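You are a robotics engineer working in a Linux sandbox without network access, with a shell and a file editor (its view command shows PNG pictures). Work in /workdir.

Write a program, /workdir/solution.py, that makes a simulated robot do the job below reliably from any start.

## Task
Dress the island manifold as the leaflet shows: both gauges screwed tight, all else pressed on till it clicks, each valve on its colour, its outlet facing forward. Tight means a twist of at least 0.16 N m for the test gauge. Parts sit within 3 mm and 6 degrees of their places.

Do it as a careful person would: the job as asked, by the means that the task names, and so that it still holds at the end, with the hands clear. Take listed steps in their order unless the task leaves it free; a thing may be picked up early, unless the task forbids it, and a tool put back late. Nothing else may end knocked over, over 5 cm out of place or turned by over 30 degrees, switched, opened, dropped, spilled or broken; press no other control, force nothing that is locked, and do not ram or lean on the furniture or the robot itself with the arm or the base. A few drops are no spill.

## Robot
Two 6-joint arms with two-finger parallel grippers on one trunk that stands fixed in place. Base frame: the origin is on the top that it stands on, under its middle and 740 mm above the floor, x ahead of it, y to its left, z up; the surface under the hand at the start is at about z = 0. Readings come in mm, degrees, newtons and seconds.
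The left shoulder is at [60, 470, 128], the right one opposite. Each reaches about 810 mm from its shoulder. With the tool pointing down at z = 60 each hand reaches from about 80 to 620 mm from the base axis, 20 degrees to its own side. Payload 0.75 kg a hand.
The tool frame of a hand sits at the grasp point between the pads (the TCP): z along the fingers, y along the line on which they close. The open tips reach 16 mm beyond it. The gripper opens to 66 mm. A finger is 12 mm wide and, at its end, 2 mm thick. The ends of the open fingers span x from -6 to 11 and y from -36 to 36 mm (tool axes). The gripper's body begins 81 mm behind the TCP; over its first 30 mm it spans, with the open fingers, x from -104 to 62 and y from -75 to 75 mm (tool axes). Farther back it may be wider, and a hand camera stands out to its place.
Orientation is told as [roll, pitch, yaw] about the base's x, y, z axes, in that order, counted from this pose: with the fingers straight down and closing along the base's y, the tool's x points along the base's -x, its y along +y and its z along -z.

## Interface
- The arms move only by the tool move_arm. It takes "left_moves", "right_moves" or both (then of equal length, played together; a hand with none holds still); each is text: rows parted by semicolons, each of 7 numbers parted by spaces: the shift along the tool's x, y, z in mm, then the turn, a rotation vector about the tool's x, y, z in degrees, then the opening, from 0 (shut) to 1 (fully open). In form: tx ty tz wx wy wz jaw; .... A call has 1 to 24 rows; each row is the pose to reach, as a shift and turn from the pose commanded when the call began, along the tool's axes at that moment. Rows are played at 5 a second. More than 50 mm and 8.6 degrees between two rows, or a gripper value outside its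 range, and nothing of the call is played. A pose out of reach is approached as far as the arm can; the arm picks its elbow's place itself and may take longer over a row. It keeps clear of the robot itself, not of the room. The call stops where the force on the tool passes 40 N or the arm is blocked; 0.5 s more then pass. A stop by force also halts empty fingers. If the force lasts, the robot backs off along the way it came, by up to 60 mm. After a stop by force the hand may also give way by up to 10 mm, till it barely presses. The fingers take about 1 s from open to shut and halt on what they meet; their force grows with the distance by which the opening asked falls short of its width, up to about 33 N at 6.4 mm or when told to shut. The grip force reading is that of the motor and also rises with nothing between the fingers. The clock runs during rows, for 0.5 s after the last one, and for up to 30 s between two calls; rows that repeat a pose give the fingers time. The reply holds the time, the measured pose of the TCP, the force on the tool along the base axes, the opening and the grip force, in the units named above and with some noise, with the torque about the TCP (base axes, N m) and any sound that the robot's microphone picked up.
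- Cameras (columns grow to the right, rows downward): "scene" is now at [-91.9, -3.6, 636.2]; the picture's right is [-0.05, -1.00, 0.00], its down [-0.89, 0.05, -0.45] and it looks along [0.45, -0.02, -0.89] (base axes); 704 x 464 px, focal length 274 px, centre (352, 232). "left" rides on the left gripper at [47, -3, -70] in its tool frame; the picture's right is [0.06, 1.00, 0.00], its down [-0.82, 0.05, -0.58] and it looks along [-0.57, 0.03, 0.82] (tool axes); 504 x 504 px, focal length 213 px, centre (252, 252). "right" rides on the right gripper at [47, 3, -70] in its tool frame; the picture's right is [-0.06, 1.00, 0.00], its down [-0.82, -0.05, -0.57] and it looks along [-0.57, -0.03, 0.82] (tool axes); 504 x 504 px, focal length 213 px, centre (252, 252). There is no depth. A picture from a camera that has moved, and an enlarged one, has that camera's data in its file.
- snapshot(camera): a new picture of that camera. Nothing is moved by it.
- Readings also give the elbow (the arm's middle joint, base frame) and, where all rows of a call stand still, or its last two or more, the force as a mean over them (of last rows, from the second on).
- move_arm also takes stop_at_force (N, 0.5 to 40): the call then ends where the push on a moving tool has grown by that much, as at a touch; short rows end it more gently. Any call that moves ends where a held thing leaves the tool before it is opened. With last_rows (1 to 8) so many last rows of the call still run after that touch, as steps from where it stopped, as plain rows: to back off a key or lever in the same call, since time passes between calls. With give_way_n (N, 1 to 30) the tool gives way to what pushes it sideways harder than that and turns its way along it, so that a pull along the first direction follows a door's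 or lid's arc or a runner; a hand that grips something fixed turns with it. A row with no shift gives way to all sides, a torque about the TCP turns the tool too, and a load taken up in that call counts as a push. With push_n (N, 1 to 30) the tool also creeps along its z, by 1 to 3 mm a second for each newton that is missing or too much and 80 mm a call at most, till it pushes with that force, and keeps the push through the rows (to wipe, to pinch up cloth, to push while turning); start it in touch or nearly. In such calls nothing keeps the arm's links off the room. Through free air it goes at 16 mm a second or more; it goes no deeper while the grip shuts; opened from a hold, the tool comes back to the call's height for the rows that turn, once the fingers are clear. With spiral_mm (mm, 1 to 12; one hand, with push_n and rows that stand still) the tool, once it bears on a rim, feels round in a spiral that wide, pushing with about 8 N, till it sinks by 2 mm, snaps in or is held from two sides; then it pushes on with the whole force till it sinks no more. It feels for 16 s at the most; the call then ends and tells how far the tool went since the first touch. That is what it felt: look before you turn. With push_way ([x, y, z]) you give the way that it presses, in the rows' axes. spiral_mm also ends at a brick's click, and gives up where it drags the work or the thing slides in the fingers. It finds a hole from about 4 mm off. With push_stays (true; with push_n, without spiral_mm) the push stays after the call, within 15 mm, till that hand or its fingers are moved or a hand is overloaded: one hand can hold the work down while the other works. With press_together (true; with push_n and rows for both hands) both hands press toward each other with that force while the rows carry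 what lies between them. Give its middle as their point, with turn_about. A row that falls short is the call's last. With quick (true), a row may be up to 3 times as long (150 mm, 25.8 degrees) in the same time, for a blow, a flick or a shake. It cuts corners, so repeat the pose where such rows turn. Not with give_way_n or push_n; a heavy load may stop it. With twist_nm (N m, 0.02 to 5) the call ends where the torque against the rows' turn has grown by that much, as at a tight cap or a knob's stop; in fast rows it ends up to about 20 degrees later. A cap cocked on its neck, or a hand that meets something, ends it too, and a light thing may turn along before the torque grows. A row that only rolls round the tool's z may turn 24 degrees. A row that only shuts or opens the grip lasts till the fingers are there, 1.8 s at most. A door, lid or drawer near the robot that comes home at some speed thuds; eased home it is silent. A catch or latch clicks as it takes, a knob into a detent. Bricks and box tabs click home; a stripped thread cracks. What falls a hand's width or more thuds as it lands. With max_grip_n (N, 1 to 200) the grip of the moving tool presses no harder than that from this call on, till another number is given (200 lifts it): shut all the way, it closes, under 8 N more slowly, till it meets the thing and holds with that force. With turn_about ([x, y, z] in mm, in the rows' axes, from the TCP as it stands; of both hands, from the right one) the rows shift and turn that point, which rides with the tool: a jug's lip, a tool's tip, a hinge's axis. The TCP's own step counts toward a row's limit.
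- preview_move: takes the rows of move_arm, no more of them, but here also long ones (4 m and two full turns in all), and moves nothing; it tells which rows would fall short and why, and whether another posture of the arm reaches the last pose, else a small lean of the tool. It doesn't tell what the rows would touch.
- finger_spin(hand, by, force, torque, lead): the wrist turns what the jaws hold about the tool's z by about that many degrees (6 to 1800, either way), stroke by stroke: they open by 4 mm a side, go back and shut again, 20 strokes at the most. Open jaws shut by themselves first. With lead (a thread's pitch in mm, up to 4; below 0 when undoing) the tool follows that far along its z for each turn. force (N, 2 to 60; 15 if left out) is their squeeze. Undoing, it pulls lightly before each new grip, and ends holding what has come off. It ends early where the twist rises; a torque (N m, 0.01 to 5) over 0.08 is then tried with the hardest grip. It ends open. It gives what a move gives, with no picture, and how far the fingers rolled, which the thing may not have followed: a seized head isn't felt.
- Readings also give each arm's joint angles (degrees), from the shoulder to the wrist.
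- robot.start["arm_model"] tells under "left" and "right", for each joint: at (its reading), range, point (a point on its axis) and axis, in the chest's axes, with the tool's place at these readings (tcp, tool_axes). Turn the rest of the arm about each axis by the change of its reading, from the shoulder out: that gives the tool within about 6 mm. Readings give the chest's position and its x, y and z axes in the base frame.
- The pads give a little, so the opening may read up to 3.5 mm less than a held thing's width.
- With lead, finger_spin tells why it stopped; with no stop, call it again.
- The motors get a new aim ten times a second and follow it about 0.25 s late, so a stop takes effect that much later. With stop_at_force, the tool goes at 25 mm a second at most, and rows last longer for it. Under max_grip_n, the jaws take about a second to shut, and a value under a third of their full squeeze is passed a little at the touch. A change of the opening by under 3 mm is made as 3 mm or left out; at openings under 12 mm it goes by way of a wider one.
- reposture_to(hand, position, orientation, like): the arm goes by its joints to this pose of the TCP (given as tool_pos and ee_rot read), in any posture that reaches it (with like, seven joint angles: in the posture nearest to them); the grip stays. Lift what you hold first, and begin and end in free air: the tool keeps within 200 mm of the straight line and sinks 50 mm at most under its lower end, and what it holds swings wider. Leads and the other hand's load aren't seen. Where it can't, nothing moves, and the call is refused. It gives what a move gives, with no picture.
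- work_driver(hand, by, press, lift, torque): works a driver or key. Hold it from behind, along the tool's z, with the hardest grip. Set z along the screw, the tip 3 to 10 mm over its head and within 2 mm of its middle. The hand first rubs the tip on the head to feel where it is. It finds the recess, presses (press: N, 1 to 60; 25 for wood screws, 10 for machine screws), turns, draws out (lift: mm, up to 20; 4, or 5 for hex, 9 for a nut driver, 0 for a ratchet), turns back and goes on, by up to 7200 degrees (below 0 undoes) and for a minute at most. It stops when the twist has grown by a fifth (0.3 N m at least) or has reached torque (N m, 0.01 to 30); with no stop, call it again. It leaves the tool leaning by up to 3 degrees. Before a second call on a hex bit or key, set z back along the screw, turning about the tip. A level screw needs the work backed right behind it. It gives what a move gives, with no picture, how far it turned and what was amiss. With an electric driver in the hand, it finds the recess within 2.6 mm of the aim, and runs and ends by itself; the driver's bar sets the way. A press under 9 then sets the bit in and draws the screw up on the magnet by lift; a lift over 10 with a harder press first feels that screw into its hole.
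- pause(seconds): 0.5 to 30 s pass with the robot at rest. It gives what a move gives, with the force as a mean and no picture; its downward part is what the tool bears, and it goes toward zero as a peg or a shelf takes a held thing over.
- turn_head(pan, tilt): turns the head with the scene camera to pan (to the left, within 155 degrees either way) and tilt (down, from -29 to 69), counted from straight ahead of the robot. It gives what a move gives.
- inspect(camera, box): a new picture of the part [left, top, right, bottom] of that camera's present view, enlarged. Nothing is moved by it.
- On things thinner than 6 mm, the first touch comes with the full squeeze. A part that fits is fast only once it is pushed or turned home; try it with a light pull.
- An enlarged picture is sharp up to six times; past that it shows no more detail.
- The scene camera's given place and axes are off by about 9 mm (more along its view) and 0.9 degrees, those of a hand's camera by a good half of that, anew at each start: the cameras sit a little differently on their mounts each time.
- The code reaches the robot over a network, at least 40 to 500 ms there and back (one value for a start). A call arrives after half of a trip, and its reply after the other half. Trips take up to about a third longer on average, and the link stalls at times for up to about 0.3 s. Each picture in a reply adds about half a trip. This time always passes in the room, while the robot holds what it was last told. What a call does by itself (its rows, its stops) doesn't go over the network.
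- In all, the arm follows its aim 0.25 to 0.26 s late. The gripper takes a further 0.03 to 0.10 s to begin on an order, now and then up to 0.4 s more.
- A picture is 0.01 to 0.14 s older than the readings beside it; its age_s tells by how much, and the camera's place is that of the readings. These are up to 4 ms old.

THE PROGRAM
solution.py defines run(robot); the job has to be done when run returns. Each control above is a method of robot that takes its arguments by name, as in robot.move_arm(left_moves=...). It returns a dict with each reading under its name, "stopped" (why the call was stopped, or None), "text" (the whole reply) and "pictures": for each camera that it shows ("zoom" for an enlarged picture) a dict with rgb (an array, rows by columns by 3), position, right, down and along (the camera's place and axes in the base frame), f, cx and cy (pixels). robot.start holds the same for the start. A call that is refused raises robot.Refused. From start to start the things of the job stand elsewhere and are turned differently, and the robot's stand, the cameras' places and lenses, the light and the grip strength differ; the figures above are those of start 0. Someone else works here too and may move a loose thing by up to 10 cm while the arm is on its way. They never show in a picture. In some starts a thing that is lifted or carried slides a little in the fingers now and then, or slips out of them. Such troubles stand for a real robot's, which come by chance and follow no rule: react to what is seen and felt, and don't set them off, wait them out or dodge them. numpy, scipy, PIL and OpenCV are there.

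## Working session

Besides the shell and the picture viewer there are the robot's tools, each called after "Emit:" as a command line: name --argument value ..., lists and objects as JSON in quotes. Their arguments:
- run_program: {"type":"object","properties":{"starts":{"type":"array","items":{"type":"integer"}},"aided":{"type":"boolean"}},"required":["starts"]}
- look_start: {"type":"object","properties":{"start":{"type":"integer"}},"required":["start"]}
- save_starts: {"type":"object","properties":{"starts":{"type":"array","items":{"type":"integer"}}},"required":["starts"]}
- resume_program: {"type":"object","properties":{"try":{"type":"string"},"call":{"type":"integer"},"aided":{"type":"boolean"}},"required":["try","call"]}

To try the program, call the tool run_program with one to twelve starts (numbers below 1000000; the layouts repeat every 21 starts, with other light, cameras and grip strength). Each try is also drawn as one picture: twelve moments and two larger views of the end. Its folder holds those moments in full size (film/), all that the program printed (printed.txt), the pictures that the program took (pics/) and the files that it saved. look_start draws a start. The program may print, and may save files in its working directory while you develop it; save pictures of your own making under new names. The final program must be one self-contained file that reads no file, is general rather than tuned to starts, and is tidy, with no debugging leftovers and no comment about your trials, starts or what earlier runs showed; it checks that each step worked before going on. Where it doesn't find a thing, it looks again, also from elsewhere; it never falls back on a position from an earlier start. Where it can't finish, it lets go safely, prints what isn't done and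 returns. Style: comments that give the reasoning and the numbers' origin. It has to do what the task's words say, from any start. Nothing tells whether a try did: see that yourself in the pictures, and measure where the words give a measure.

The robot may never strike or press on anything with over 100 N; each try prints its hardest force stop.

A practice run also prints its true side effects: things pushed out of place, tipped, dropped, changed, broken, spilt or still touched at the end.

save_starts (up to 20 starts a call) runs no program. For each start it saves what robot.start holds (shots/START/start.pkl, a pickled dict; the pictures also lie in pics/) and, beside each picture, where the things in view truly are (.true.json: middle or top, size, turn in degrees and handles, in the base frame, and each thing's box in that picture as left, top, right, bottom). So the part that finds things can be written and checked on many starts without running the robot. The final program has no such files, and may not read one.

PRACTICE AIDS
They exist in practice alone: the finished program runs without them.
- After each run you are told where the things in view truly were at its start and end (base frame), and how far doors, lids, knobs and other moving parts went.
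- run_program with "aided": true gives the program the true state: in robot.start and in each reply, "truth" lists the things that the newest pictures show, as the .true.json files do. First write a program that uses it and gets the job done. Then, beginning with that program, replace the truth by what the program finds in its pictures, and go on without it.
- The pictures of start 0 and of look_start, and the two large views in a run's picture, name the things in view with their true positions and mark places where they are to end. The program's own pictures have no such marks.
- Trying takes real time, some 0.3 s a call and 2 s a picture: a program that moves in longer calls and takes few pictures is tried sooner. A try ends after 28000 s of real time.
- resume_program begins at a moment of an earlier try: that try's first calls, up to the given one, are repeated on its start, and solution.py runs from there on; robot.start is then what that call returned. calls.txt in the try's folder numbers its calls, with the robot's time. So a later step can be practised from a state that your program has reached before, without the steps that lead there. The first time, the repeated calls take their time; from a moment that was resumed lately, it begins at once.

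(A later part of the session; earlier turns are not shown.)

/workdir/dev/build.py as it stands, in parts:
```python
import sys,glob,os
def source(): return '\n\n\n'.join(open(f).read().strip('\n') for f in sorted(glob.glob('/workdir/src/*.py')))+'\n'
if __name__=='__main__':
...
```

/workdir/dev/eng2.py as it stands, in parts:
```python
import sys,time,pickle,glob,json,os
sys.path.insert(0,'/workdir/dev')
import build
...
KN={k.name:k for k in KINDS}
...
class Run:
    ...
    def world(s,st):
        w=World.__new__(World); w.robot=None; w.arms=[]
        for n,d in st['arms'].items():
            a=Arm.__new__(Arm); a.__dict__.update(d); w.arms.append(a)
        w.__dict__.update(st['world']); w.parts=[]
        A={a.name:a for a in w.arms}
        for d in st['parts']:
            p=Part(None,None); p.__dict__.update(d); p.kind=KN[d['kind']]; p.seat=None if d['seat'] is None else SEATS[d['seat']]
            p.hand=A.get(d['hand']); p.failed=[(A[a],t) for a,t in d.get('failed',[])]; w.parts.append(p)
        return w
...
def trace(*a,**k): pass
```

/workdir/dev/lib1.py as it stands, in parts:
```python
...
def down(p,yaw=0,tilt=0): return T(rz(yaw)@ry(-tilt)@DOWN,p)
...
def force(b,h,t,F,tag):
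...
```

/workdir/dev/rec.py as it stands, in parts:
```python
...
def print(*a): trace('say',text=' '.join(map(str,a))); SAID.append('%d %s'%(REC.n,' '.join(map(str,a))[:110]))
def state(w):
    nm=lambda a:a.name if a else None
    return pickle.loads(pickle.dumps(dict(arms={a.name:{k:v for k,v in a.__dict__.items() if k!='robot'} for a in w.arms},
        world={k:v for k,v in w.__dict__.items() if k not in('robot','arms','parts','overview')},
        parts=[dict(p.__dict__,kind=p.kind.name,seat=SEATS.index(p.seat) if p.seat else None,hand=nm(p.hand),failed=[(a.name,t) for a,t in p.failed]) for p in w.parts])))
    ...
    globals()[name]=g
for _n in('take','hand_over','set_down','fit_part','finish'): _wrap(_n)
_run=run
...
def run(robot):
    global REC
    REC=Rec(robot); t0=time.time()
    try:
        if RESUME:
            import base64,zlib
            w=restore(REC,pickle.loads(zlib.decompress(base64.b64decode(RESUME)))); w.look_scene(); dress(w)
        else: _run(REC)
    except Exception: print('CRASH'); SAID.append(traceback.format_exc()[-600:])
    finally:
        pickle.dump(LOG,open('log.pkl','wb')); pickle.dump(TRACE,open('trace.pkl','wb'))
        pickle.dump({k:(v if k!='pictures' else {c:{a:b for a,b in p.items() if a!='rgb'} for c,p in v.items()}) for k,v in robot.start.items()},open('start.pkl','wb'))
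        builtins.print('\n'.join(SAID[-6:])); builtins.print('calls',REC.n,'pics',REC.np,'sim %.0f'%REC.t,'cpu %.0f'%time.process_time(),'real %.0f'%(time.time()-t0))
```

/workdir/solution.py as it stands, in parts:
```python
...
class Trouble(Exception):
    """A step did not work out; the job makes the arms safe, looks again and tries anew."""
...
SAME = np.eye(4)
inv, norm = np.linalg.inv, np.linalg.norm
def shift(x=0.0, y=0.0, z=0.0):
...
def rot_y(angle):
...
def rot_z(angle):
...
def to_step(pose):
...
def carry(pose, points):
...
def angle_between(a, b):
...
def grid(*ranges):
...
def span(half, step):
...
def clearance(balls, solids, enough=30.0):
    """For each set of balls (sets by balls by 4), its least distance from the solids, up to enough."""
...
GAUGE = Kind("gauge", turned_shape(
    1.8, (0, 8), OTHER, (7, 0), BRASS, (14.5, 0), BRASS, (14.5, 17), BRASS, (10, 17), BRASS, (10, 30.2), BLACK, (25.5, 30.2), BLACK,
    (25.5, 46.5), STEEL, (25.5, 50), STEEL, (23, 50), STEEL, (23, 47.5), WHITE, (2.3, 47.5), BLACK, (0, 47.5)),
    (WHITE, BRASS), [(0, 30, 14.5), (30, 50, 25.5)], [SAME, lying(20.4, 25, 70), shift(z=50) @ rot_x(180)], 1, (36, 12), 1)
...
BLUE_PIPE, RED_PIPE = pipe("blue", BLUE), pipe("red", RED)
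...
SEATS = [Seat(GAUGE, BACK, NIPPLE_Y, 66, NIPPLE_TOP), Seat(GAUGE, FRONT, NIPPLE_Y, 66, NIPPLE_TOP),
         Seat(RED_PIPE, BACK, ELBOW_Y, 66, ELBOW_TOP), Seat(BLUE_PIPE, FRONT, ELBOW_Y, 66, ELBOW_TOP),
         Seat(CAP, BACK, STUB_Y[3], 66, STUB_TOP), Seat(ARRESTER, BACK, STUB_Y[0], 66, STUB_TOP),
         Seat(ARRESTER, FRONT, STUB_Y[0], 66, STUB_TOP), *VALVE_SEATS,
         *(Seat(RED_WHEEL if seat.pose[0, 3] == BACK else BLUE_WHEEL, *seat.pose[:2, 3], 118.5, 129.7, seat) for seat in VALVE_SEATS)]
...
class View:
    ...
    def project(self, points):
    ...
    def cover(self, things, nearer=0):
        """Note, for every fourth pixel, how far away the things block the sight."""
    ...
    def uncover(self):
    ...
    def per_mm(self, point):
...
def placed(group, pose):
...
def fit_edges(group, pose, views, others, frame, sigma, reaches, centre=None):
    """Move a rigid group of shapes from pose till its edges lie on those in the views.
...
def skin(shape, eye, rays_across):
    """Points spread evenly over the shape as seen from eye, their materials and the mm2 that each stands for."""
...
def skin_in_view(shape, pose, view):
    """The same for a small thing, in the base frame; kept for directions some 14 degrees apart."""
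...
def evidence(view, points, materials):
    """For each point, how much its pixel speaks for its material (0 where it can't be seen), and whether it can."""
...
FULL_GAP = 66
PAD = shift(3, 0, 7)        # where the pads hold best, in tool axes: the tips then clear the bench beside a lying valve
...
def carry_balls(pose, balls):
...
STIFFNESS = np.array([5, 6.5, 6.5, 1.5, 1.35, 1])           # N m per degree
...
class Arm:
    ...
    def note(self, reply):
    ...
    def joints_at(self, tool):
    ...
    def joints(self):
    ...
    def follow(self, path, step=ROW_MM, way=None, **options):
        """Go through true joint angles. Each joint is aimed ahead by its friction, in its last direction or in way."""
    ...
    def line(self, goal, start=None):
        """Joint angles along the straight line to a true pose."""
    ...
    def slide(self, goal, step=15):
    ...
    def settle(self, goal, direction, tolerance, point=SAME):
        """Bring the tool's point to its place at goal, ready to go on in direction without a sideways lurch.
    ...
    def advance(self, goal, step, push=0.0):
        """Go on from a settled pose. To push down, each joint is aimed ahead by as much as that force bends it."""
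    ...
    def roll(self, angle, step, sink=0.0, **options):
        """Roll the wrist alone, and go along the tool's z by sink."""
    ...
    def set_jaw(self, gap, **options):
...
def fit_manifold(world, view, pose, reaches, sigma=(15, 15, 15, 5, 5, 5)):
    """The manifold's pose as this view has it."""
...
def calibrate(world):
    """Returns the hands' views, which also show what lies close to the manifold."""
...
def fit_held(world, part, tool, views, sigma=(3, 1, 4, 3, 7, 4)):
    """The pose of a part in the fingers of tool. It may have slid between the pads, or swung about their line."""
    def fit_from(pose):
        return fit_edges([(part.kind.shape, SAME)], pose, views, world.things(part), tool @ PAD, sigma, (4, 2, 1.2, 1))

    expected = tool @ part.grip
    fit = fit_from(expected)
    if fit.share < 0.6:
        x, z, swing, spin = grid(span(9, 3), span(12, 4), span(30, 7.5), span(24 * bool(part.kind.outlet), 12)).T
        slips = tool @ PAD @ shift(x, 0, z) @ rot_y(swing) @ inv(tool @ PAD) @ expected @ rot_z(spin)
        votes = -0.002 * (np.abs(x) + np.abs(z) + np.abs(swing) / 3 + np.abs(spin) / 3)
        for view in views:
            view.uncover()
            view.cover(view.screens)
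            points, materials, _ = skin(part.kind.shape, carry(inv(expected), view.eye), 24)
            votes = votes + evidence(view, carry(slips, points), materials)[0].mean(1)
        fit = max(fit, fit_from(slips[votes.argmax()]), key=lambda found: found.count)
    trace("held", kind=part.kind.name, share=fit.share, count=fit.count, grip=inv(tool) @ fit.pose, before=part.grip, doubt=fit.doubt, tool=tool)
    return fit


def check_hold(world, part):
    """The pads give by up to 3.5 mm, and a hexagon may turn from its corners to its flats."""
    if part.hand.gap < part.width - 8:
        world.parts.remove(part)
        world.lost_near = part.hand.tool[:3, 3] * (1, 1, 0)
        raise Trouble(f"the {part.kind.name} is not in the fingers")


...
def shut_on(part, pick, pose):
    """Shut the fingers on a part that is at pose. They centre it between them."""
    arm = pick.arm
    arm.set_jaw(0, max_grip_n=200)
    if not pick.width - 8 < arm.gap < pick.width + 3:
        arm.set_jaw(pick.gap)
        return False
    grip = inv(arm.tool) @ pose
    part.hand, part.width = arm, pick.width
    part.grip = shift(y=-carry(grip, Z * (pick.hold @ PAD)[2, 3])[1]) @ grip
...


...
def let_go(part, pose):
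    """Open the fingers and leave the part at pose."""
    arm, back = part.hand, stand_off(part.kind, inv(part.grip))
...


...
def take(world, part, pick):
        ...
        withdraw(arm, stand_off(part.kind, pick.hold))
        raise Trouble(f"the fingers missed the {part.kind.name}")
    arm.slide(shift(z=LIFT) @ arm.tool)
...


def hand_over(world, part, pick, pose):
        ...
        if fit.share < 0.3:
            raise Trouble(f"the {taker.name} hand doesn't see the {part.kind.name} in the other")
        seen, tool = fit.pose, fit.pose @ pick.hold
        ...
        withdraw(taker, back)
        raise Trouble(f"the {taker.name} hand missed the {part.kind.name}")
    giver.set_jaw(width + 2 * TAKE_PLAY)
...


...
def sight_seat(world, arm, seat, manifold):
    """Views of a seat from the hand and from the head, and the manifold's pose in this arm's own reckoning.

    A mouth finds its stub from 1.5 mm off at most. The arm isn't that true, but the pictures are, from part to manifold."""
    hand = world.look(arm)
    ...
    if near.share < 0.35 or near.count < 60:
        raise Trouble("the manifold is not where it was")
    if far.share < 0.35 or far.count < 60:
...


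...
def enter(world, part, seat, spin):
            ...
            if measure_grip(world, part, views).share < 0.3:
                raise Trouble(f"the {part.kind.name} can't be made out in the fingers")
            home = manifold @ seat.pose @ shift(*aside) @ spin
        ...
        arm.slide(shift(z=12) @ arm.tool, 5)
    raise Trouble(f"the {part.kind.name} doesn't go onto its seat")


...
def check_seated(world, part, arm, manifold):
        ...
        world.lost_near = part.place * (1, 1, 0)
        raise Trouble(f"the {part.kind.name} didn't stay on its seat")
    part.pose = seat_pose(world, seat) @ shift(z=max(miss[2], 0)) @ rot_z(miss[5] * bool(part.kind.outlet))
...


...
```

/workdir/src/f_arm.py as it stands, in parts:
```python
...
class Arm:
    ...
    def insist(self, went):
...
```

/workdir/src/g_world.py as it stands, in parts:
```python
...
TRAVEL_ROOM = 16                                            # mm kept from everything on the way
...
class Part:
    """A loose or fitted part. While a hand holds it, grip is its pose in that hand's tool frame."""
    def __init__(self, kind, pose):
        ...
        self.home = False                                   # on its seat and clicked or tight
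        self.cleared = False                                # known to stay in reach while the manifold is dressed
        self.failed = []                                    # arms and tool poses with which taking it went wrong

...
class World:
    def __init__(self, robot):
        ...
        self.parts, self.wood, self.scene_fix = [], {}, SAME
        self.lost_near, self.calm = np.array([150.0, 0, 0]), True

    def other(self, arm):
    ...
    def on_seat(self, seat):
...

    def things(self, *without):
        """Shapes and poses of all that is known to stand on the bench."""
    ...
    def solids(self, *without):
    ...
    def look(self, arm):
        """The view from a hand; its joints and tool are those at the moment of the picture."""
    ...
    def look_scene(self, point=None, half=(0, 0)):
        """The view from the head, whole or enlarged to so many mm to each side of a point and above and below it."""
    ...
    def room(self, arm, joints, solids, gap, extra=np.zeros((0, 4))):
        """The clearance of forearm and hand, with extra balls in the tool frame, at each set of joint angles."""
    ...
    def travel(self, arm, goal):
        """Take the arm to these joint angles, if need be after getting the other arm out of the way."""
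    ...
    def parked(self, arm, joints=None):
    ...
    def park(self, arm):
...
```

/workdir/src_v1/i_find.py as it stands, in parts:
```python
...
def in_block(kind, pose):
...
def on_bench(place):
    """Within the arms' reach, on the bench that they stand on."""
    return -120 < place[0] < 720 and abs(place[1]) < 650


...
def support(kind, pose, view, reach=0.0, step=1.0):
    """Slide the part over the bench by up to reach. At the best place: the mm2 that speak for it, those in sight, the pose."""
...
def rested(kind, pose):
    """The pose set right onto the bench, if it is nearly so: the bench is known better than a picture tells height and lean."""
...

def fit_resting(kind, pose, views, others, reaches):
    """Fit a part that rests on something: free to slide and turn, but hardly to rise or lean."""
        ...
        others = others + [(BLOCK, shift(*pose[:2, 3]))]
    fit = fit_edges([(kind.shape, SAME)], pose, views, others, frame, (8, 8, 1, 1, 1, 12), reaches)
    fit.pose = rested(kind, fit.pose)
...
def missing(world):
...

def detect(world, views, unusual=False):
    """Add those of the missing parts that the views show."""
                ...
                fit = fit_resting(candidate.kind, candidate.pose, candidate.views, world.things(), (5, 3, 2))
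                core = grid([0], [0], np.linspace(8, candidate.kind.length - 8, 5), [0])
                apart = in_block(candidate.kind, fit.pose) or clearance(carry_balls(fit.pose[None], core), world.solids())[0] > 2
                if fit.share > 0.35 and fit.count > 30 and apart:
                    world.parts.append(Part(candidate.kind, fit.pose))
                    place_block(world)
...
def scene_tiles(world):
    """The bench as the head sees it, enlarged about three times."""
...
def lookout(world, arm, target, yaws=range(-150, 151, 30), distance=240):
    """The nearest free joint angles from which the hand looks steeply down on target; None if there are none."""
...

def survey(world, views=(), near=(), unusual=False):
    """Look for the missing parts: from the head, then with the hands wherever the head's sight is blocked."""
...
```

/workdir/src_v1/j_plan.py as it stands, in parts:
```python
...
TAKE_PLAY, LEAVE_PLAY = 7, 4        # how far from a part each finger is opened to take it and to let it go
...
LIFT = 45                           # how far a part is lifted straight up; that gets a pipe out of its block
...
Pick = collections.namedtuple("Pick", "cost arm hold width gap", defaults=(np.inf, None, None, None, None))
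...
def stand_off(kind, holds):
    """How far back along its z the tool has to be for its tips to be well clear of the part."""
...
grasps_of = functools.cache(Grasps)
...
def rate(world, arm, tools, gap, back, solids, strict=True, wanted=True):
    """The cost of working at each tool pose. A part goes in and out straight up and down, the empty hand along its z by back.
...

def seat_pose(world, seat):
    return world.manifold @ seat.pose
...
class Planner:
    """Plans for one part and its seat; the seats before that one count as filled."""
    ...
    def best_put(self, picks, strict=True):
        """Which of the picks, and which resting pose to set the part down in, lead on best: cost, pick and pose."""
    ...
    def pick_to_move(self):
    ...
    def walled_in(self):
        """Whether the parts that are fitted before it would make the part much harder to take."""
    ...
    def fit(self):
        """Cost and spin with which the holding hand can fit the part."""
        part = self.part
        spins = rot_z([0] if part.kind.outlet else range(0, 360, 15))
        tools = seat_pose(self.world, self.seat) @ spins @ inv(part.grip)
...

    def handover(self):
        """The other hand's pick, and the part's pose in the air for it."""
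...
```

```bash
cd /workdir; python3 - <<'E'
def sub(f,a,b):
    s=open('/workdir/src/'+f).read(); assert s.count(a)==1,(f,a,s.count(a)); open('/workdir/src/'+f,'w').write(s.replace(a,b))
sub('g_world.py','''        self.lost_near, self.calm = np.array([150.0, 0, 0]), True
''','''        self.lost = []                                      # places from which parts have gone that are not looked for yet
        self.phantoms = []                                  # kinds and places of sightings that a close look didn't bear out
''')
sub('g_world.py','''        self.cleared = False ''','''        self.mended = 0                                     # how often it was worked on again there
        self.cleared = False ''')
sub('g_world.py','''    def things(self, *without):''','''    def lose(self, part):
        self.parts.remove(part)
        self.lost.append((part.hand.tool[:3, 3] if part.hand else part.place) * (1, 1, 0))

    def things(self, *without):''')
sub('i_find.py','''    """Within the arms' reach, on the bench that they stand on."""
    return -120 < place[0] < 720 and abs(place[1]) < 650
''','''    """On the bench that the arms stand on, whose far edge and ends are measured from pictures."""
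    return -120 < place[0] < 650 and abs(place[1]) < 620
''')
sub('i_find.py','''def fit_resting(kind, pose, views, others, reaches):''','''def fit_kind(kind, pose, views, *how):
    """fit_edges for one part. No picture tells how a round part is spun about its axis, so that stays as it was."""
    fit = fit_edges([(kind.shape, SAME)], pose, views, *how)
    if not kind.outlet:
        fit.pose = fit.pose @ rot_z(-to_step(inv(pose) @ fit.pose)[5])
    return fit


def fit_resting(kind, pose, views, others, reaches):''')
sub('i_find.py','fit = fit_edges([(kind.shape, SAME)], pose, views, others, frame, (8, 8, 1, 1, 1, 12), reaches)','fit = fit_kind(kind, pose, views, others, frame, (8, 8, 1, 1, 1, 12), reaches)')
sub('i_find.py','''def detect(world, views, unusual=False):''','''def plausible(world, kind, pose):
    """Whether a part can be there: inside of nothing else, not behind the leaflet, and not where it was twice sought in vain."""
    place, core = (pose @ kind.middle)[:3, 3], grid([0], [0], np.linspace(8, kind.length - 8, 5), [0])
    behind, aside, _ = carry(inv(world.leaflet), place)
    return ((in_block(kind, pose) or clearance(carry_balls(pose[None], core), world.solids())[0] > 2)
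            and not (behind > 0 and abs(aside) < 215)
            and sum(other is kind and norm(place - there) < 25 for other, there in world.phantoms) < 2)


def detect(world, views, unusual=False):''')
sub('i_find.py','''                core = grid([0], [0], np.linspace(8, candidate.kind.length - 8, 5), [0])
                apart = in_block(candidate.kind, fit.pose) or clearance(carry_balls(fit.pose[None], core), world.solids())[0] > 2
                if fit.share > 0.35 and fit.count > 30 and apart:
''','''                if fit.share > 0.35 and fit.count > 25 and plausible(world, candidate.kind, fit.pose):
''')
s=open('/workdir/src/i_find.py').read()
s=s[:s.index('def survey(')]+'''def survey(world, views=(), near=()):
    """Look for the missing parts: from the head, then with the hands wherever the head's sight is blocked.

    Parts that were lost near some places may have fallen, and then rest in unusual ways."""
    for arm in world.arms:
        world.park(arm)
    views = scene_tiles(world) + list(views)
    detect(world, views, bool(near))
    round_manifold = carry(world.manifold, [(130, 120, 0), (130, -120, 0), (0, 270, 0), (0, -270, 0), (0, 70, 0), (0, -70, 0)])
    beside = [(x, side * y, 0) for x, y in ((500, 330), (300, 520), (20, 150)) for side in (1, -1)]
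    for target in np.array([*near, *round_manifold, *beside]):
        arm = world.arms[int(target[1] < 0)]
        if missing(world) and (station := lookout(world, arm, target)) is not None:
            world.travel(arm, station)
            views.insert(0, world.look(arm))
            detect(world, views[:1], bool(near))
    if missing(world):
        detect(world, views, True)


def look_again(world):
    """Find the parts that have gone from their places: first from where the hands are, then all over the bench."""
    near, world.lost = world.lost, []
    views = [world.look(arm) for arm in world.arms if not world.parked(arm)]
    detect(world, views, True)
    if missing(world):
        survey(world, views, near)
'''
open('/workdir/src/i_find.py','w').write(s)
E
cat > src/k_handle.py <<'E'
# --------------------------------------------------------------------------------------------------
# Handling a part: taking it, handing it over and setting it down.
# --------------------------------------------------------------------------------------------------


def locate(world, part, view):
    """Update a loose part's pose from a close view. False if it, or a part near it, is no longer in its place."""
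    view.uncover()
    view.cover(view.screens)
    view.cover(world.things(), -12)                         # a part must not hide itself
    for other in world.loose:
        if other is not part and view.per_mm(other.place) > 0.9 and view.holds(view.project(other.place), 40):
            speaks, shows, _ = support(other.kind, other.pose, view, 15, 3)
            trace("other", kind=other.kind.name, ev=speaks / max(shows, 1), shows=shows, place=other.place)
            if shows > 400 and speaks < 0.1 * shows:
                world.lose(other)
    speaks, shows, pose = support(part.kind, part.pose, view, 14, 2)
    fit = fit_resting(part.kind, pose, [view], world.things(part), (4, 2, 1.2))
    trace("locate", kind=part.kind.name, ev=speaks / max(shows, 1), shows=shows, share=fit.share, count=fit.count, pose=fit.pose, before=part.pose)
    if speaks > 0.3 * shows and fit.share > 0.3 and fit.count > 20:
        part.pose = fit.pose
    else:
        world.phantoms.append((part.kind, part.place))
        world.lose(part)
    return not world.lost


def fit_held(world, part, tool, views):
    """The pose of a part in the fingers of tool. It may have slid between the pads, or swung about their line."""
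    def fit_from(pose):
        return fit_kind(part.kind, pose, views, world.things(part), tool @ PAD, (3, 1, 4, 3, 7, 4), (4, 2, 1.2, 1))

    expected = tool @ part.grip
    fit = fit_from(expected)
    if fit.share < 0.6:
        x, z, swing, spin = grid(span(9, 3), span(12, 4), span(30, 7.5), span(24 * bool(part.kind.outlet), 12)).T
        slips = tool @ PAD @ shift(x, 0, z) @ rot_y(swing) @ inv(tool @ PAD) @ expected @ rot_z(spin)
        votes = -0.002 * (np.abs(x) + np.abs(z) + np.abs(swing) / 3 + np.abs(spin) / 3)
        for view in views:
            view.uncover()
            view.cover(view.screens)
            points, materials, _ = skin(part.kind.shape, carry(inv(expected), view.eye), 24)
            votes = votes + evidence(view, carry(slips, points), materials)[0].mean(1)
        fit = max(fit, fit_from(slips[votes.argmax()]), key=lambda found: found.count)
    trace("held", kind=part.kind.name, share=fit.share, count=fit.count, grip=inv(tool) @ fit.pose, before=part.grip, doubt=fit.doubt, tool=tool)
    return fit


def still_held(part):
    """The pads give by up to 3.5 mm, and a hexagon may turn from its corners to its flats."""
    return part.hand.gap > part.width - 8


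def measure_grip(world, part, views):
    """views[0] is the holding hand's. False if the part can't be made out."""
    if not still_held(part):
        raise Trouble(f"the {part.kind.name} is not in the fingers")
    fit = fit_held(world, part, views[0].tool, views)
    if fit.share > 0.3:
        part.grip = inv(views[0].tool) @ fit.pose
    return fit.share > 0.3


def shut_on(part, pick, pose):
    """Shut the fingers on a part that is at pose. They centre it between them."""
    arm = pick.arm
    arm.set_jaw(0, max_grip_n=200)
    if not pick.width - 8 < arm.gap < pick.width + 3:
        arm.set_jaw(pick.gap)
        return False
    grip = inv(arm.tool) @ pose
    part.hand, part.width = arm, pick.width
    part.grip = shift(y=-carry(grip, Z * (pick.hold @ PAD)[2, 3])[1]) @ grip
    return True


def withdraw(arm, distance):
    arm.slide(arm.tool @ shift(z=-distance))


def let_go(part, pose):
    """Open the fingers and leave the part at pose."""
    arm, back = part.hand, stand_off(part.kind, inv(part.grip))
    arm.set_jaw(part.width + 2 * LEAVE_PLAY + 1)
    part.hand, part.pose = None, pose
    withdraw(arm, back)


def reach_for(world, part, pick):
    """Put the open fingers round a loose part. False if the pick has to be planned anew."""
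    arm, back, planned = pick.arm, stand_off(part.kind, pick.hold), part.pose @ pick.hold
    part.failed.append((arm, planned))                      # till it has worked, so that a new plan prefers another way
    arm.jaw = min(pick.gap / FULL_GAP, 1)
    world.travel(arm, arm.joints_at(planned @ shift(z=-back)))
    if not locate(world, part, world.look(arm)):
        part.failed.pop()
        return False
    tool = part.pose @ pick.hold
    miss = to_step(inv(planned) @ tool)
    if norm(miss[:3]) > 20 or norm(miss[3:]) > 15 or np.isinf(rate(world, arm, tool[None], pick.gap, back, world.solids(part), False)[0]):
        part.failed.pop()
        return False
    arm.settle(tool @ shift(z=14 - back), tool[:3, 2], 1)
    arrived = arm.advance(tool, 8) and (inv(tool) @ arm.tool)[2, 3] > -3.5
    trace("reached", miss=to_step(inv(tool) @ arm.tool), force=arm.force)
    # Someone may have moved it in the meantime, so look once more.
    if arrived and locate(world, part, world.look(arm)):
        miss = to_step(inv(part.pose @ pick.hold) @ arm.tool)
        if abs(miss[0]) < 4 and abs(miss[1]) < 8:
            return True
    withdraw(arm, back)
    return False


def take(world, part, pick):
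    if not reach_for(world, part, pick):
        return
    arm = pick.arm
    if not shut_on(part, pick, part.pose):
        withdraw(arm, stand_off(part.kind, pick.hold))
        raise Trouble(f"the fingers missed the {part.kind.name}")
    part.failed.pop()
    arm.slide(shift(z=LIFT) @ arm.tool)
    measure_grip(world, part, [world.look(arm)])


def hand_over(world, part, pick, pose):
    giver, taker, back = part.hand, pick.arm, stand_off(part.kind, pick.hold)
    world.travel(giver, giver.joints_at(pose @ inv(part.grip)))
    measure_grip(world, part, [world.look(giver)])
    taker.jaw = pick.gap / FULL_GAP
    world.travel(taker, taker.joints_at(giver.tool @ part.grip @ pick.hold @ shift(z=-back - 10)))
    # The two arms disagree by a few mm, so the taker goes by its own sight of the part.
    seen = giver.tool @ part.grip
    for _ in range(3):
        fit = fit_kind(part.kind, seen, [world.look(taker)], [], seen @ part.kind.middle, (3, 3, 3, 2, 2, 3), (6, 3, 1.5, 1))
        trace("over", kind=part.kind.name, share=fit.share, count=fit.count, miss=to_step(inv(seen) @ fit.pose), doubt=fit.doubt)
        if fit.share < 0.3:
            raise Trouble(f"the {taker.name} hand doesn't see the {part.kind.name} in the other")
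        seen, tool = fit.pose, fit.pose @ pick.hold
        miss = (inv(tool @ shift(z=12 - back)) @ taker.tool)[:3, 3]
        if norm(miss[:2]) < 1.2 and abs(miss[2]) < 2.5:
            break
        taker.settle(tool @ shift(z=12 - back), tool[:3, 2], 0.8)
    width, way_out = part.width, stand_off(part.kind, inv(part.grip))
    if not (taker.advance(tool, 8) and shut_on(part, pick, seen)):
        withdraw(taker, back)
        raise Trouble(f"the {taker.name} hand missed the {part.kind.name}")
    giver.set_jaw(width + 2 * TAKE_PLAY)
    withdraw(giver, way_out + 10)
    world.park(giver)
    measure_grip(world, part, [world.look(taker)])


def set_down(world, part, pose):
    arm = part.hand
    world.travel(arm, arm.joints_at(shift(z=30) @ pose @ inv(part.grip)))
    measure_grip(world, part, [world.look(arm)])
    tool = pose @ inv(part.grip)
    arm.settle(shift(z=12) @ tool, -Z, 1.5)
    arm.advance(shift(z=-2) @ tool, 4)                      # a little too far, so that it surely rests when the fingers open
    if not still_held(part):
        raise Trouble(f"the {part.kind.name} is not in the fingers")
    let_go(part, rested(part.kind, arm.tool @ part.grip))
E
cat > src/l_fit.py <<'E'
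# --------------------------------------------------------------------------------------------------
# Fitting a part: lining it up, entering it, and pressing or screwing it home.
# --------------------------------------------------------------------------------------------------

HOVER = 5                       # mm over the rim at which a part is lined up
ENTRY = 5                       # mm; so far in, a part is guided by its seat but doesn't drag yet
HELD_PUSH = 33                  # N; at about 30 a part begins to slide between the pads
PITCH, THREAD = 2, 6            # a gauge's thread takes hold 6 mm above home
TIGHT = 0.3                     # N m: the job asks for 0.16, and the wrist's friction may hide 0.1
SCREW_GRIP = 18                 # N; the pads then slip at about 0.5 N m, which spares the thread
STROKE = 150                    # the wrist rolls this far to either side of its middle
ASKEW = 3.5                     # degrees by which a valve may be turned: the job's 6, less what a picture may err by


def sight_seat(world, arm, seat, manifold):
    """Views of a seat from the hand and from the head, and the manifold's pose in this arm's own reckoning.

    A mouth finds its stub from 1.5 mm off at most. The arm isn't that true, but the pictures are, from part to manifold."""
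    hand = world.look(arm)
    near = fit_manifold(world, hand, manifold, (4, 2, 1.2, 1), (4, 4, 4, 0.7, 0.7, 0.7))
    head = world.look_scene(carry(seat_pose(world, seat), 10 * Z), (150, 100))
    far = fit_manifold(world, head, world.manifold, (3, 1.5, 1), (3, 3, 3, 0.15, 0.15, 0.15))
    trace("sight", near=(near.share, near.count), far=(far.share, far.count), pose=near.pose, far_pose=far.pose, doubt=near.doubt)
    if near.share < 0.35 or near.count < 60:
        raise Trouble("the manifold is not where it was")
    if far.share < 0.35 or far.count < 60:
        return [hand], near.pose
    head.pose = near.pose @ inv(far.pose) @ head.pose
    return [hand, head], near.pose


def sight_held(world, part, seat, place, manifold):
    """The manifold's pose, and the step from a place on it to the held part."""
    views, manifold = sight_seat(world, part.hand, seat, manifold)
    if not measure_grip(world, part, views):
        raise Trouble(f"the {part.kind.name} can't be made out in the fingers")
    return manifold, to_step(inv(manifold @ place) @ views[0].tool @ part.grip)


def line_up(world, part, seat, place, manifold):
    """Hold the part over its home at place on the manifold. Returns the manifold's pose and the tool's settled goal."""
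    arm, over, goal = part.hand, shift(z=seat.depth + HOVER) @ place, None
    for _ in range(4):
        manifold, miss = sight_held(world, part, seat, over, manifold)
        trace("hover", miss=miss)
        if np.isinf(fitting_cost(world, part, world.manifold[None] @ place)[0]):
            raise Trouble(f"the {part.kind.name} has slid in the fingers")
        settled = goal is not None
        if not settled or norm(miss[:2]) > 0.5 or abs(miss[2]) > 2.5 or norm(miss[3:]) > 1.5:
            goal = manifold @ over @ inv(part.grip)
            arm.settle(goal, -Z, 0.45, part.grip)
        if settled and norm(miss[:3]) < 2.5:                # so short a step is as sure by the readings as by new pictures
            break
    return manifold, goal


def enter(world, part, seat, spin):
    """Bring the held part's mouth onto its seat, ENTRY deep. Returns the manifold's pose in the arm's reckoning."""
    arm, manifold, rim = part.hand, world.manifold, shift(z=seat.depth) @ seat.pose @ spin
    world.travel(arm, arm.joints_at(shift(z=24) @ manifold @ rim @ inv(part.grip)))
    # Should the pictures mislead, the later tries feel round the seat.
    for aside in ((0, 0), (0, 0), (1.2, 0), (-1.2, 0), (0, 1.2), (0, -1.2)):
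        manifold, goal = line_up(world, part, seat, shift(*aside) @ seat.pose @ spin, manifold)
        for push in (0, 4):                                 # the arm may trail by 3 mm; a light push makes up for that
            arm.insist(arm.advance(shift(z=-HOVER - ENTRY - 1) @ goal, 3, push))
            if (arm.tool - goal)[2, 3] < 1 - HOVER - ENTRY:
                break
        manifold, miss = sight_held(world, part, seat, rim, manifold)
        trace("entered", miss=miss, force=arm.force, push=push)
        if miss[2] < -ENTRY / 2 and norm(miss[:2]) < 2:
            return manifold
        arm.slide(shift(z=12) @ arm.tool, 5)
    raise Trouble(f"the {part.kind.name} doesn't go onto its seat")


def press(arm, tool, slack, most):
    """Push toward the tool pose, harder and harder, till it clicks, the force reads most, or the tool is slack past that pose.

    The joints are softer on some days than STIFFNESS says, so the push that is asked may have to be far above the reading."""
    clicks, aside = arm.clicks, np.zeros(2)
    for push in range(6, 75, 4):
        miss = (arm.tool - tool)[:3, 3]
        if miss[2] < -slack:
            break
        aside -= 0.6 * (miss[:2] - np.clip(miss[:2], -1, 1))
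        went = arm.advance(shift(*np.clip(aside, -6, 6), max(miss[2] - 4, 0)) @ tool, 3, push)
        trace("press", push=push, miss=(arm.tool - tool)[:3, 3], force=arm.force, clicks=arm.clicks - clicks, stopped=arm.stopped)
        if arm.clicks > clicks or not went or arm.force[2] > most:
            break
    arm.follow(arm.joints_at(shift(z=(arm.tool - tool)[2, 3]) @ tool), 10, 0 * arm.way)        # take the push off


def screw(part, height):
    """Screw the held gauge down from so high above home, stroke by stroke. It is tight once a new grip meets the twist again."""
    arm, due, turned, tight_at = part.hand, 360 * height / PITCH, 0, -np.inf
    while turned < due + 900:
        arm.set_jaw(0, max_grip_n=SCREW_GRIP if turned < due + 300 else 200)
        if not still_held(part):
            return False
        twisted = False
        while not twisted and (left := STROKE - arm.joints[5]) > 10:
            # A stop takes effect late, so the last half turn goes slowly.
            fast = due - 150 - turned
            angle, step = (min(left, fast), 24) if fast > 10 and np.isinf(tight_at) else (min(left, 140), 6)
            rolled, twisted = arm.roll(angle, step, PITCH * angle / 360 * (turned < due + 50), twist_nm=TIGHT)
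            turned += max(rolled, 5)
            trace("stroke", turned=turned, force=arm.force, tool=arm.tool, twisted=twisted, gap=arm.gap)
        if twisted and turned - tight_at < 45:
            return True
        tight_at = turned if twisted else tight_at
        arm.set_jaw(part.width + 2 * LEAVE_PLAY + 2)
        arm.roll(min((STROKE - 100 if twisted else -STROKE) - arm.joints[5], -10), 24)
    return False


def straighten(part, angle):
    """Turn the held valve on its stub. The wrist gives, so it is turned on till its readings say so."""
    arm, valve = part.hand, part.hand.tool @ part.grip
    lead = left = angle
    for _ in range(5):
        arm.insist(arm.follow(arm.joints_at(valve @ rot_z(lead) @ inv(part.grip)), 3))
        left = angle - to_step(inv(valve) @ arm.tool @ part.grip)[5]
        trace("straighten", lead=lead, left=left)
        if abs(left) < 0.8:
            break
        lead += np.clip(left, -3, 3)
    arm.follow(arm.joints, 3, 0 * arm.way)                  # take the twist off


def sight_seated(world, part, seat, views, manifold):
    """Measure how a part sits on a seat, and note that as its pose. False if it isn't there."""
    home, lift = manifold @ seat.pose, manifold @ inv(world.manifold)
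    others = placed(world.things(part), lift)
    heights, yaws = grid(np.arange(0, seat.depth, 3), range(0, 360, 10) if part.kind.outlet else [0]).T
    poses, votes = home @ shift(z=heights) @ rot_z(yaws), -0.002 * heights
    for view in views:
        view.uncover()
        view.cover(others + view.screens, -5)
        votes = votes + [evidence(view, *skin_in_view(part.kind.shape, pose, view)[:2])[0].mean() for pose in poses]
    starts = [poses[votes.argmax()]] + [lift @ part.pose] * (part.seat is seat)
    fit = max((fit_kind(part.kind, start, views, others, home, (1, 1, 4, 2, 2, 8), (4, 2, 1.2, 1)) for start in starts),
              key=lambda found: found.count)
    miss = to_step(inv(home) @ fit.pose)
    trace("seated", kind=part.kind.name, share=fit.share, count=fit.count, miss=miss, doubt=fit.doubt, votes=votes.max())
    if fit.share < 0.35 or fit.count < 30 or norm(miss[:2]) > 4:
        return False
    part.seat, part.pose = seat, seat_pose(world, seat) @ shift(z=max(miss[2], 0)) @ rot_z(miss[5] * bool(part.kind.outlet))
    part.home = part.home and miss[2] < 2.5
    return True


def check_seated(world, part, arm, manifold):
    if not sight_seated(world, part, part.seat, *sight_seat(world, arm, part.seat, manifold)):
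        world.lose(part)
        raise Trouble(f"the {part.kind.name} didn't stay on its seat")


def seated_miss(world, part):
    return to_step(inv(seat_pose(world, part.seat)) @ part.pose)


def fit_part(world, part, seat, spin):
    arm, clicks = part.hand, part.hand.clicks
    manifold = enter(world, part, seat, spin)
    tool = manifold @ seat.pose @ spin @ inv(part.grip)
    try:
        if part.kind is GAUGE:
            arm.advance(shift(z=THREAD - 1.5) @ tool, 3)
            part.home = screw(part, THREAD)
        else:
            if arm.clicks == clicks:
                press(arm, tool, 4, HELD_PUSH)
            part.home = arm.clicks > clicks
    finally:                                                # whatever came of it, it is on its seat now and must not be pulled at
        part.seat = seat
        let_go(part, seat_pose(world, seat))
    check_seated(world, part, arm, manifold)


def come_to_seated(world, part, holds, gap, back):
    """Bring the better hand to the best of the holds on a seated part, but back from it. Returns hand, hold and manifold."""
    costs = [rate(world, arm, part.pose @ holds, gap, back, world.solids(part), False) for arm in world.arms]
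    choice, index = np.unravel_index(np.argmin(costs), np.shape(costs))
    if np.isinf(costs[choice][index]):
        raise Trouble(f"no hand gets at the {part.kind.name} on its seat")
    arm = world.arms[choice]
    arm.jaw = min(gap / FULL_GAP, 1)
    world.travel(arm, arm.joints_at(part.pose @ holds[index] @ shift(z=-np.broadcast_to(back, len(holds))[index])))
    views, manifold = sight_seat(world, arm, part.seat, world.manifold)
    sight_seated(world, part, part.seat, views, manifold)
    return arm, holds[index], manifold


def press_on_top(world, part):
    """Press a part home with the fingertips: on a pipe's wall, beside a valve's spindle, or shut on anything else."""
    kind = part.kind
    height, gap = (51.8, 9) if kind.outlet else (kind.length, 17 * (kind in (RED_PIPE, BLUE_PIPE)))
    tilt, spin = grid(span(30, 10), range(0, 360, 15)).T
    holds = shift(z=height) @ rot_z(spin) @ rot_y(180 + tilt) @ shift(-3, 0, -16)
    arm, hold, manifold = come_to_seated(world, part, holds, gap, 45)
    tool = manifold @ inv(world.manifold) @ part.pose @ hold
    arm.settle(shift(z=kind.length - height + 8) @ tool, -Z, 0.7)
    clicks = arm.clicks
    arm.advance(tool, 4)
    press(arm, shift(z=-seated_miss(world, part)[2]) @ tool, 6, np.inf)
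    part.home = arm.clicks > clicks
    arm.slide(shift(z=40) @ arm.tool)
    check_seated(world, part, arm, manifold)


def turn_seated(world, part):
    """Grip a seated part anew: a gauge to screw it on, a valve to turn its outlet forward."""
    grasps = grasps_of(part.kind)
    index = np.flatnonzero(grasps.fits & (grasps.width == grasps.width[grasps.fits].max()))
    width = grasps.width[index[0]]
    gap = width + 2 * LEAVE_PLAY + 2
    arm, hold, manifold = come_to_seated(world, part, grasps.holds[index], gap, grasps.back[index])
    pose = manifold @ inv(world.manifold) @ part.pose
    arm.settle(pose @ hold @ shift(z=14 - stand_off(part.kind, hold)), (pose @ hold)[:3, 2], 0.7)
    arm.insist(arm.advance(pose @ hold, 6))
    if not shut_on(part, Pick(0, arm, hold, width, gap), pose):
        raise Trouble(f"the fingers missed the {part.kind.name}")
    miss = seated_miss(world, part)
    try:
        if part.kind is GAUGE:
            part.home = screw(part, miss[2])
        else:
            straighten(part, -miss[5])
    finally:
        let_go(part, seat_pose(world, part.seat))
    check_seated(world, part, arm, manifold)
E
cat > src/m_job.py <<'E'
# --------------------------------------------------------------------------------------------------
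# The job.
# --------------------------------------------------------------------------------------------------

MOVES, TROUBLES, MENDS = 30, 7, 3       # at most, for one seat: moves, troubles, and returns to a part that is on it


def last_seat(kind):
    return [seat for seat in SEATS if seat.kind is kind][-1]


def done(world, seat):
    part = world.on_seat(seat)
    return part is not None and part.home and abs(seated_miss(world, part)[5]) < ASKEW


def put_aside(world, part, seat):
    _, _, pose = Planner(world, part, seat).best_put([Pick(0, part.hand, inv(part.grip), part.width)], strict=False)
    if pose is None:
        raise Trouble(f"there is no place to set the {part.kind.name} down")
    set_down(world, part, pose)


def bring_on(world, part, seat):
    """The held part's next stage: its seat, the other hand, or a place where it can be taken better."""
    planner = Planner(world, part, seat)
    cost, spin = planner.fit()
    pick, pose = planner.handover() if cost > 50 else (Pick(), None)
    if cost < min(pick.cost, 80):
        fit_part(world, part, seat, spin)
    elif pick.cost < 90:
        hand_over(world, part, pick, pose)
    else:
        put_aside(world, part, seat)


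def fetch(world, planner, pick, depth=0):
    """Take a part, or first another that is in the way of that."""
    blocker = planner.blocker() if pick.cost > 130 and depth < 2 else None
    if blocker:
        other = Planner(world, blocker, last_seat(blocker.kind))
        fetch(world, other, other.pick_to_move(), depth + 1)
    elif np.isfinite(pick.cost):
        take(world, planner.part, pick)
    else:
        raise Trouble(f"no hand can take the {planner.part.kind.name}")


def search_seat(world, seat):
    """A part that is nowhere on the bench may have stayed on its seat, or slipped onto it."""
    arm = world.arms[int(seat_pose(world, seat)[1, 3] < 0)]
    station = lookout(world, arm, carry(seat_pose(world, seat), 20 * Z), distance=190)
    if station is not None:
        world.travel(arm, station)
        part = Part(seat.kind, seat_pose(world, seat))
        if sight_seated(world, part, seat, *sight_seat(world, arm, seat, world.manifold)):
            world.parts.append(part)


def start_on(world, seat):
    """With empty hands: take a part for the seat, or first one that would be walled in by then."""
    for part in world.loose:
        planner = Planner(world, part, last_seat(part.kind))
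        if part.kind is not seat.kind and not part.cleared:
            if planner.walled_in() and np.isfinite((pick := planner.pick_to_move()).cost) and len(part.failed) < 3:
                return fetch(world, planner, pick)
            part.cleared = True
    planners = [Planner(world, part, seat) for part in world.loose if part.kind is seat.kind]
    pick, planner = min(((planner.pick(), planner) for planner in planners), key=lambda found: found[0].cost)
    return fetch(world, planner, pick)


def next_move(world, seat):
    held, seated = next((part for part in world.parts if part.hand), None), world.on_seat(seat)
    if held and held.kind is seat.kind and not seated:
        bring_on(world, held, seat)
    elif held:
        put_aside(world, held, last_seat(held.kind))
    elif seated:
        seated.mended += 1
        (turn_seated if seated.kind is GAUGE or seated.home else press_on_top)(world, seated)
    elif world.lost or not any(part.kind is seat.kind for part in world.loose):
        look_again(world)
        if seat.kind in missing(world):
            search_seat(world, seat)
        if not world.on_seat(seat) and not any(part.kind is seat.kind for part in world.loose):
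            world.phantoms = []
            raise Trouble(f"no {seat.kind.name} is in sight")
    else:
        start_on(world, seat)


def recover(world):
    """After a mishap: see what the hands still hold, and get them clear of things."""
    reply = world.robot.pause(seconds=1)
    for arm in world.arms:
        arm.note(reply)
        load = world.load(arm)
        if load and not still_held(load):
            world.lose(load)
            load = None
        if world.room(arm, arm.joints[None], world.solids(), arm.gap)[0] < TRAVEL_ROOM or load:
            with contextlib.suppress(Trouble, world.robot.Refused):
                arm.slide(shift(z=20) @ arm.tool if load else arm.tool @ shift(z=-30))


def attempt(world, name, step, *arguments):
    """Run a step, and recover if it fails. A ValueError comes of a fit or a plan that has no solution."""
    try:
        step(world, *arguments)
        return True
    except (Trouble, world.robot.Refused, ValueError) as trouble:
        print(f"{name}: {trouble}")
        trace("trouble", where=traceback.format_exc())
        recover(world)
        return False


def fill(world, seat):
    troubles = 0
    for _ in range(MOVES):
        seated = world.on_seat(seat)
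        if done(world, seat) or troubles >= TROUBLES or (seated and seated.mended >= MENDS):
            break
        troubles += not attempt(world, seat.name, next_move, seat)


def prepare(world):
    for arm in world.arms:
        world.park(arm)
    for arm in world.arms:
        world.look(arm)                                     # from here the bench fills its picture, and sets its colours
    survey(world, calibrate(world))


def clear_away(world, arm):
    if load := world.load(arm):
        put_aside(world, load, last_seat(load.kind))
    world.park(arm)


def dress(world):
    for seat in SEATS * 2:                                  # the second round is for what the first had to leave
        if not seat.on or world.on_seat(seat.on):
            fill(world, seat)


def run(robot):
    world = World(robot)
    if any(attempt(world, "measuring", prepare) for _ in range(3)):
        dress(world)
    wind_up(world)


def wind_up(world):
    for arm in world.arms:
        any(attempt(world, f"parking the {arm.name} arm", clear_away, arm) for _ in range(3))
    undone = [seat.name for seat in SEATS if not done(world, seat)]
    print("Not done: " + ", ".join(undone) if undone else "The manifold is dressed.")
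E
python3 - <<'E'
def sub(f,a,b):
    s=open('/workdir/'+f).read(); assert s.count(a)==1,(f,a,s.count(a)); open('/workdir/'+f,'w').write(s.replace(a,b))
s=open('/workdir/src/j_plan.py').read()
i=s.index('        part = self.part\n        spins = rot_z([0] if part.kind.outlet else range(0, 360, 15))'); j=s.index('    def handover(')
s=s[:i]+'''        spins = rot_z([0] if self.part.kind.outlet else range(0, 360, 15))
        cost = fitting_cost(self.world, self.part, seat_pose(self.world, self.seat) @ spins)
        return cost.min(), spins[cost.argmin()]

'''+s[j:]
s=s.replace('''def seat_pose(world, seat):''','''def fitting_cost(world, part, homes):
    """The cost of fitting the held part at each of these poses. A gauge can be screwed only if it is on the wrist's axis."""
    if part.kind is GAUGE and (angle_between(part.grip[:3, 2], -Z) > 4 or norm(carry(part.grip, (0, 0, 36))[:2]) > 4):
        return np.full(len(homes), np.inf)
    hold = inv(part.grip)
    return rate(world, part.hand, homes @ hold, part.width + 2 * LEAVE_PLAY, stand_off(part.kind, hold), world.solids(), False)


def seat_pose(world, seat):''')
open('/workdir/src/j_plan.py','w').write(s)
sub('dev/rec.py',"'fit_part','finish')","'fit_part','press_on_top','turn_seated')")
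sub('dev/rec.py',"w.look_scene(); dress(w)","w.look_scene(); dress(w); wind_up(w)")
sub('dev/rec.py',"def state(w):\n    nm=lambda a:a.name if a else None\n","def state(w):\n    nm=lambda a:a.name if a else None\n    ph=[(k.name,p) for k,p in w.phantoms]\n")
sub('dev/rec.py',"world={k:v for k,v in w.__dict__.items() if k not in('robot','arms','parts','overview')},","world={k:(ph if k=='phantoms' else v) for k,v in w.__dict__.items() if k not in('robot','arms','parts','overview')},")
sub('dev/rec.py',"    for d in st['parts']:\n","    w.phantoms=[(K[k],p) for k,p in getattr(w,'phantoms',[])]; w.lost=getattr(w,'lost',[])\n    for d in st['parts']:\n")
sub('dev/eng2.py',"        for d in st['parts']:\n","        w.phantoms=[(KN[k],p) for k,p in getattr(w,'phantoms',[])]; w.lost=list(getattr(w,'lost',[]))\n        for d in st['parts']:\n")
E
cd dev; python3 build.py rec.py; python3 -m pyflakes ../solution.py 2>/dev/null | head; cat t_plan.py | head -40
```

```text
2396 lines
from eng2 import *
def mkworld(d):
    r=Run(d); W=r.world(r.T[-1]['state']); P=pickle.load(open(d+'/parts.pkl','rb'))
    W.parts=[Part(KN[n],rested(KN[n],p)) for n,p in P['parts']]; W.manifold,W.leaflet=P['manifold'],P['leaflet']; place_block(W); return W
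def desc(part,k):
    h=(k.hold@PAD)[2,3]; T=part.pose@k.hold
    return '%s(%.0f,%.0f) h%.0f t%.0f lean%.0f play%.0f [%.0f]'%(k.arm.name[0],*part.place[:2],h,angle_between(k.hold[:3,2],-Z),abs(90-angle_between(T[:3,1],Z)),k.gap-k.width-7,k.cost)
def centred(hold):
    h=hold.copy(); c=(hold@PAD)[:3,3]; h[:3,3]-=hold[:3,1]*(c[:2]@hold[:2,1]); return h
for d in sys.argv[1:] if __name__=="__main__" else []:
    d=glob.glob('/workdir/runs/'+d)[0]; W=mkworld(d); print(d[-11:],W.manifold[:2,3]); t00=time.time()
    last=lambda p:[s for s in SEATS if s.kind is p.kind][-1]
    for p in W.loose:
        P=Planner(W,p,last(p))
        if P.walled_in():
            k=P.pick_to_move()
            if k.arm is None: b=P.blocker(); print('  EARLY stuck',p.kind.name,p.place.round(0),b and b.kind.name); continue
            c3,o,pose=P.best_put([k._replace(cost=0,hold=centred(k.hold))],False)
            print('  early',p.kind.name,desc(p,k),'ease %.0f'%P.ease(P.solids),pose[:3,3].round(0)); p.pose=rested(p.kind,pose)
    for seat in SEATS:
        t0=time.time(); out=[]
        for step in range(6):
            held=[p for p in W.parts if p.hand]
            if not held:
                k,part=min([(Planner(W,p,seat).pick(),p) for p in W.loose if p.kind is seat.kind],key=lambda o:o[0].cost)
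                if not np.isfinite(k.cost): b=Planner(W,part,seat).blocker(); out.append('NO PICK %s %s'%(part.place.round(0),b and b.kind.name)); W.parts.remove(part); break
                out.append(desc(part,k)); part.hand,part.grip,part.width=k.arm,inv(centred(k.hold)),k.width
            else:
                part=held[0]; P=Planner(W,part,seat); c,spin=P.fit()
                if c<60: out.append('fit [%.0f]'%c); part.hand=None; part.seat=seat; part.pose=seat_pose(W,seat); break
                k,pose=P.handover()
                if k.cost<90:
                    part.pose=pose; out.append('over '+desc(part,k)); part.hand,part.grip,part.width=k.arm,inv(k.hold),k.width; continue
                c3,o,pose=P.best_put([Pick(0,part.hand,inv(part.grip),part.width)],False)
                if pose is None: out.append('NO PUT'); part.hand=None; W.parts.remove(part); break
                out.append('put%s [%.0f]'%(pose[:3,3].round(0),c3)); part.hand=None; part.pose=rested(part.kind,pose)
        if any('NO' in o or 'play-' in o or 'play3' in o for o in out) or len(out)>3+(seat.kind is GAUGE) or max(float(o.split('[')[-1][:-1]) for o in out)>65 or (len(out)==2 and float(out[0].split('[')[-1][:-1])>45): print('  %-16s'%seat.name[:16],' > '.join(out).replace('. ',' ').replace('.]',']'),'%.1fs'%(time.time()-t0),flush=True)
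    print(time.time()-t00)
```

```bash
cd /workdir/dev; export OMP_NUM_THREADS=1 OPENBLAS_NUM_THREADS=1; ls ../runs/*/parts.pkl | tr '\n' ' '; echo; (timeout 500 python3 t_plan.py 020_start4 020_start6 > /tmp/a.txt 2>&1 &  timeout 500 python3 t_plan.py 020_start16 020_start12 > /tmp/b.txt 2>&1; wait); cut -c1-200 /tmp/a.txt /tmp/b.txt
```

```text
../runs/019_start10/parts.pkl ../runs/019_start2/parts.pkl ../runs/019_start3/parts.pkl ../runs/020_start0/parts.pkl ../runs/020_start12/parts.pkl ../runs/020_start16/parts.pkl ../runs/020_start19/parts.pkl ../runs/020_start4/parts.pkl ../runs/020_start6/parts.pkl ../runs/020_start7/parts.pkl ../runs/020_start8/parts.pkl 
/020_start4 [321.57  14.04]
  early arrester l(450,134) h63 t90 lean0 play7 [90] ease 7 [385. 287.  14.]
  front arrester   l(340,275) h66 t45 lean15 play7 [47] > fit [13] 0.4s
  back red handwhe r(435,-0) h12 t30 lean0 play-2 [74] > fit [10] 1.1s
51.613954067230225
/020_start6 [328.1    4.51]
  early blue valve l(450,110) h17 t90 lean8 play3 [125] ease 41 [148.  19.  14.]
  back yellow valv l(225,119) h45 t15 lean0 play7 [76] > put[140 225   0] [64] > l(140,225) h45 t30 lean0 play7 [29] > fit [11] 2.8s
31.61698842048645
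020_start16 [316.82 -37.94]
  front white valv r(30,80) h13 t45 lean8 play-2 [86] > fit [16] 0.8s
38.45613884925842
020_start12 [321.58  14.65]
  back yellow valv r(441,-36) h16 t105 lean15 play3 [99] > over l(150,-70) h45 t30 lean14 play7 [51] > fit [10] 5.6s
30.455586433410645
```

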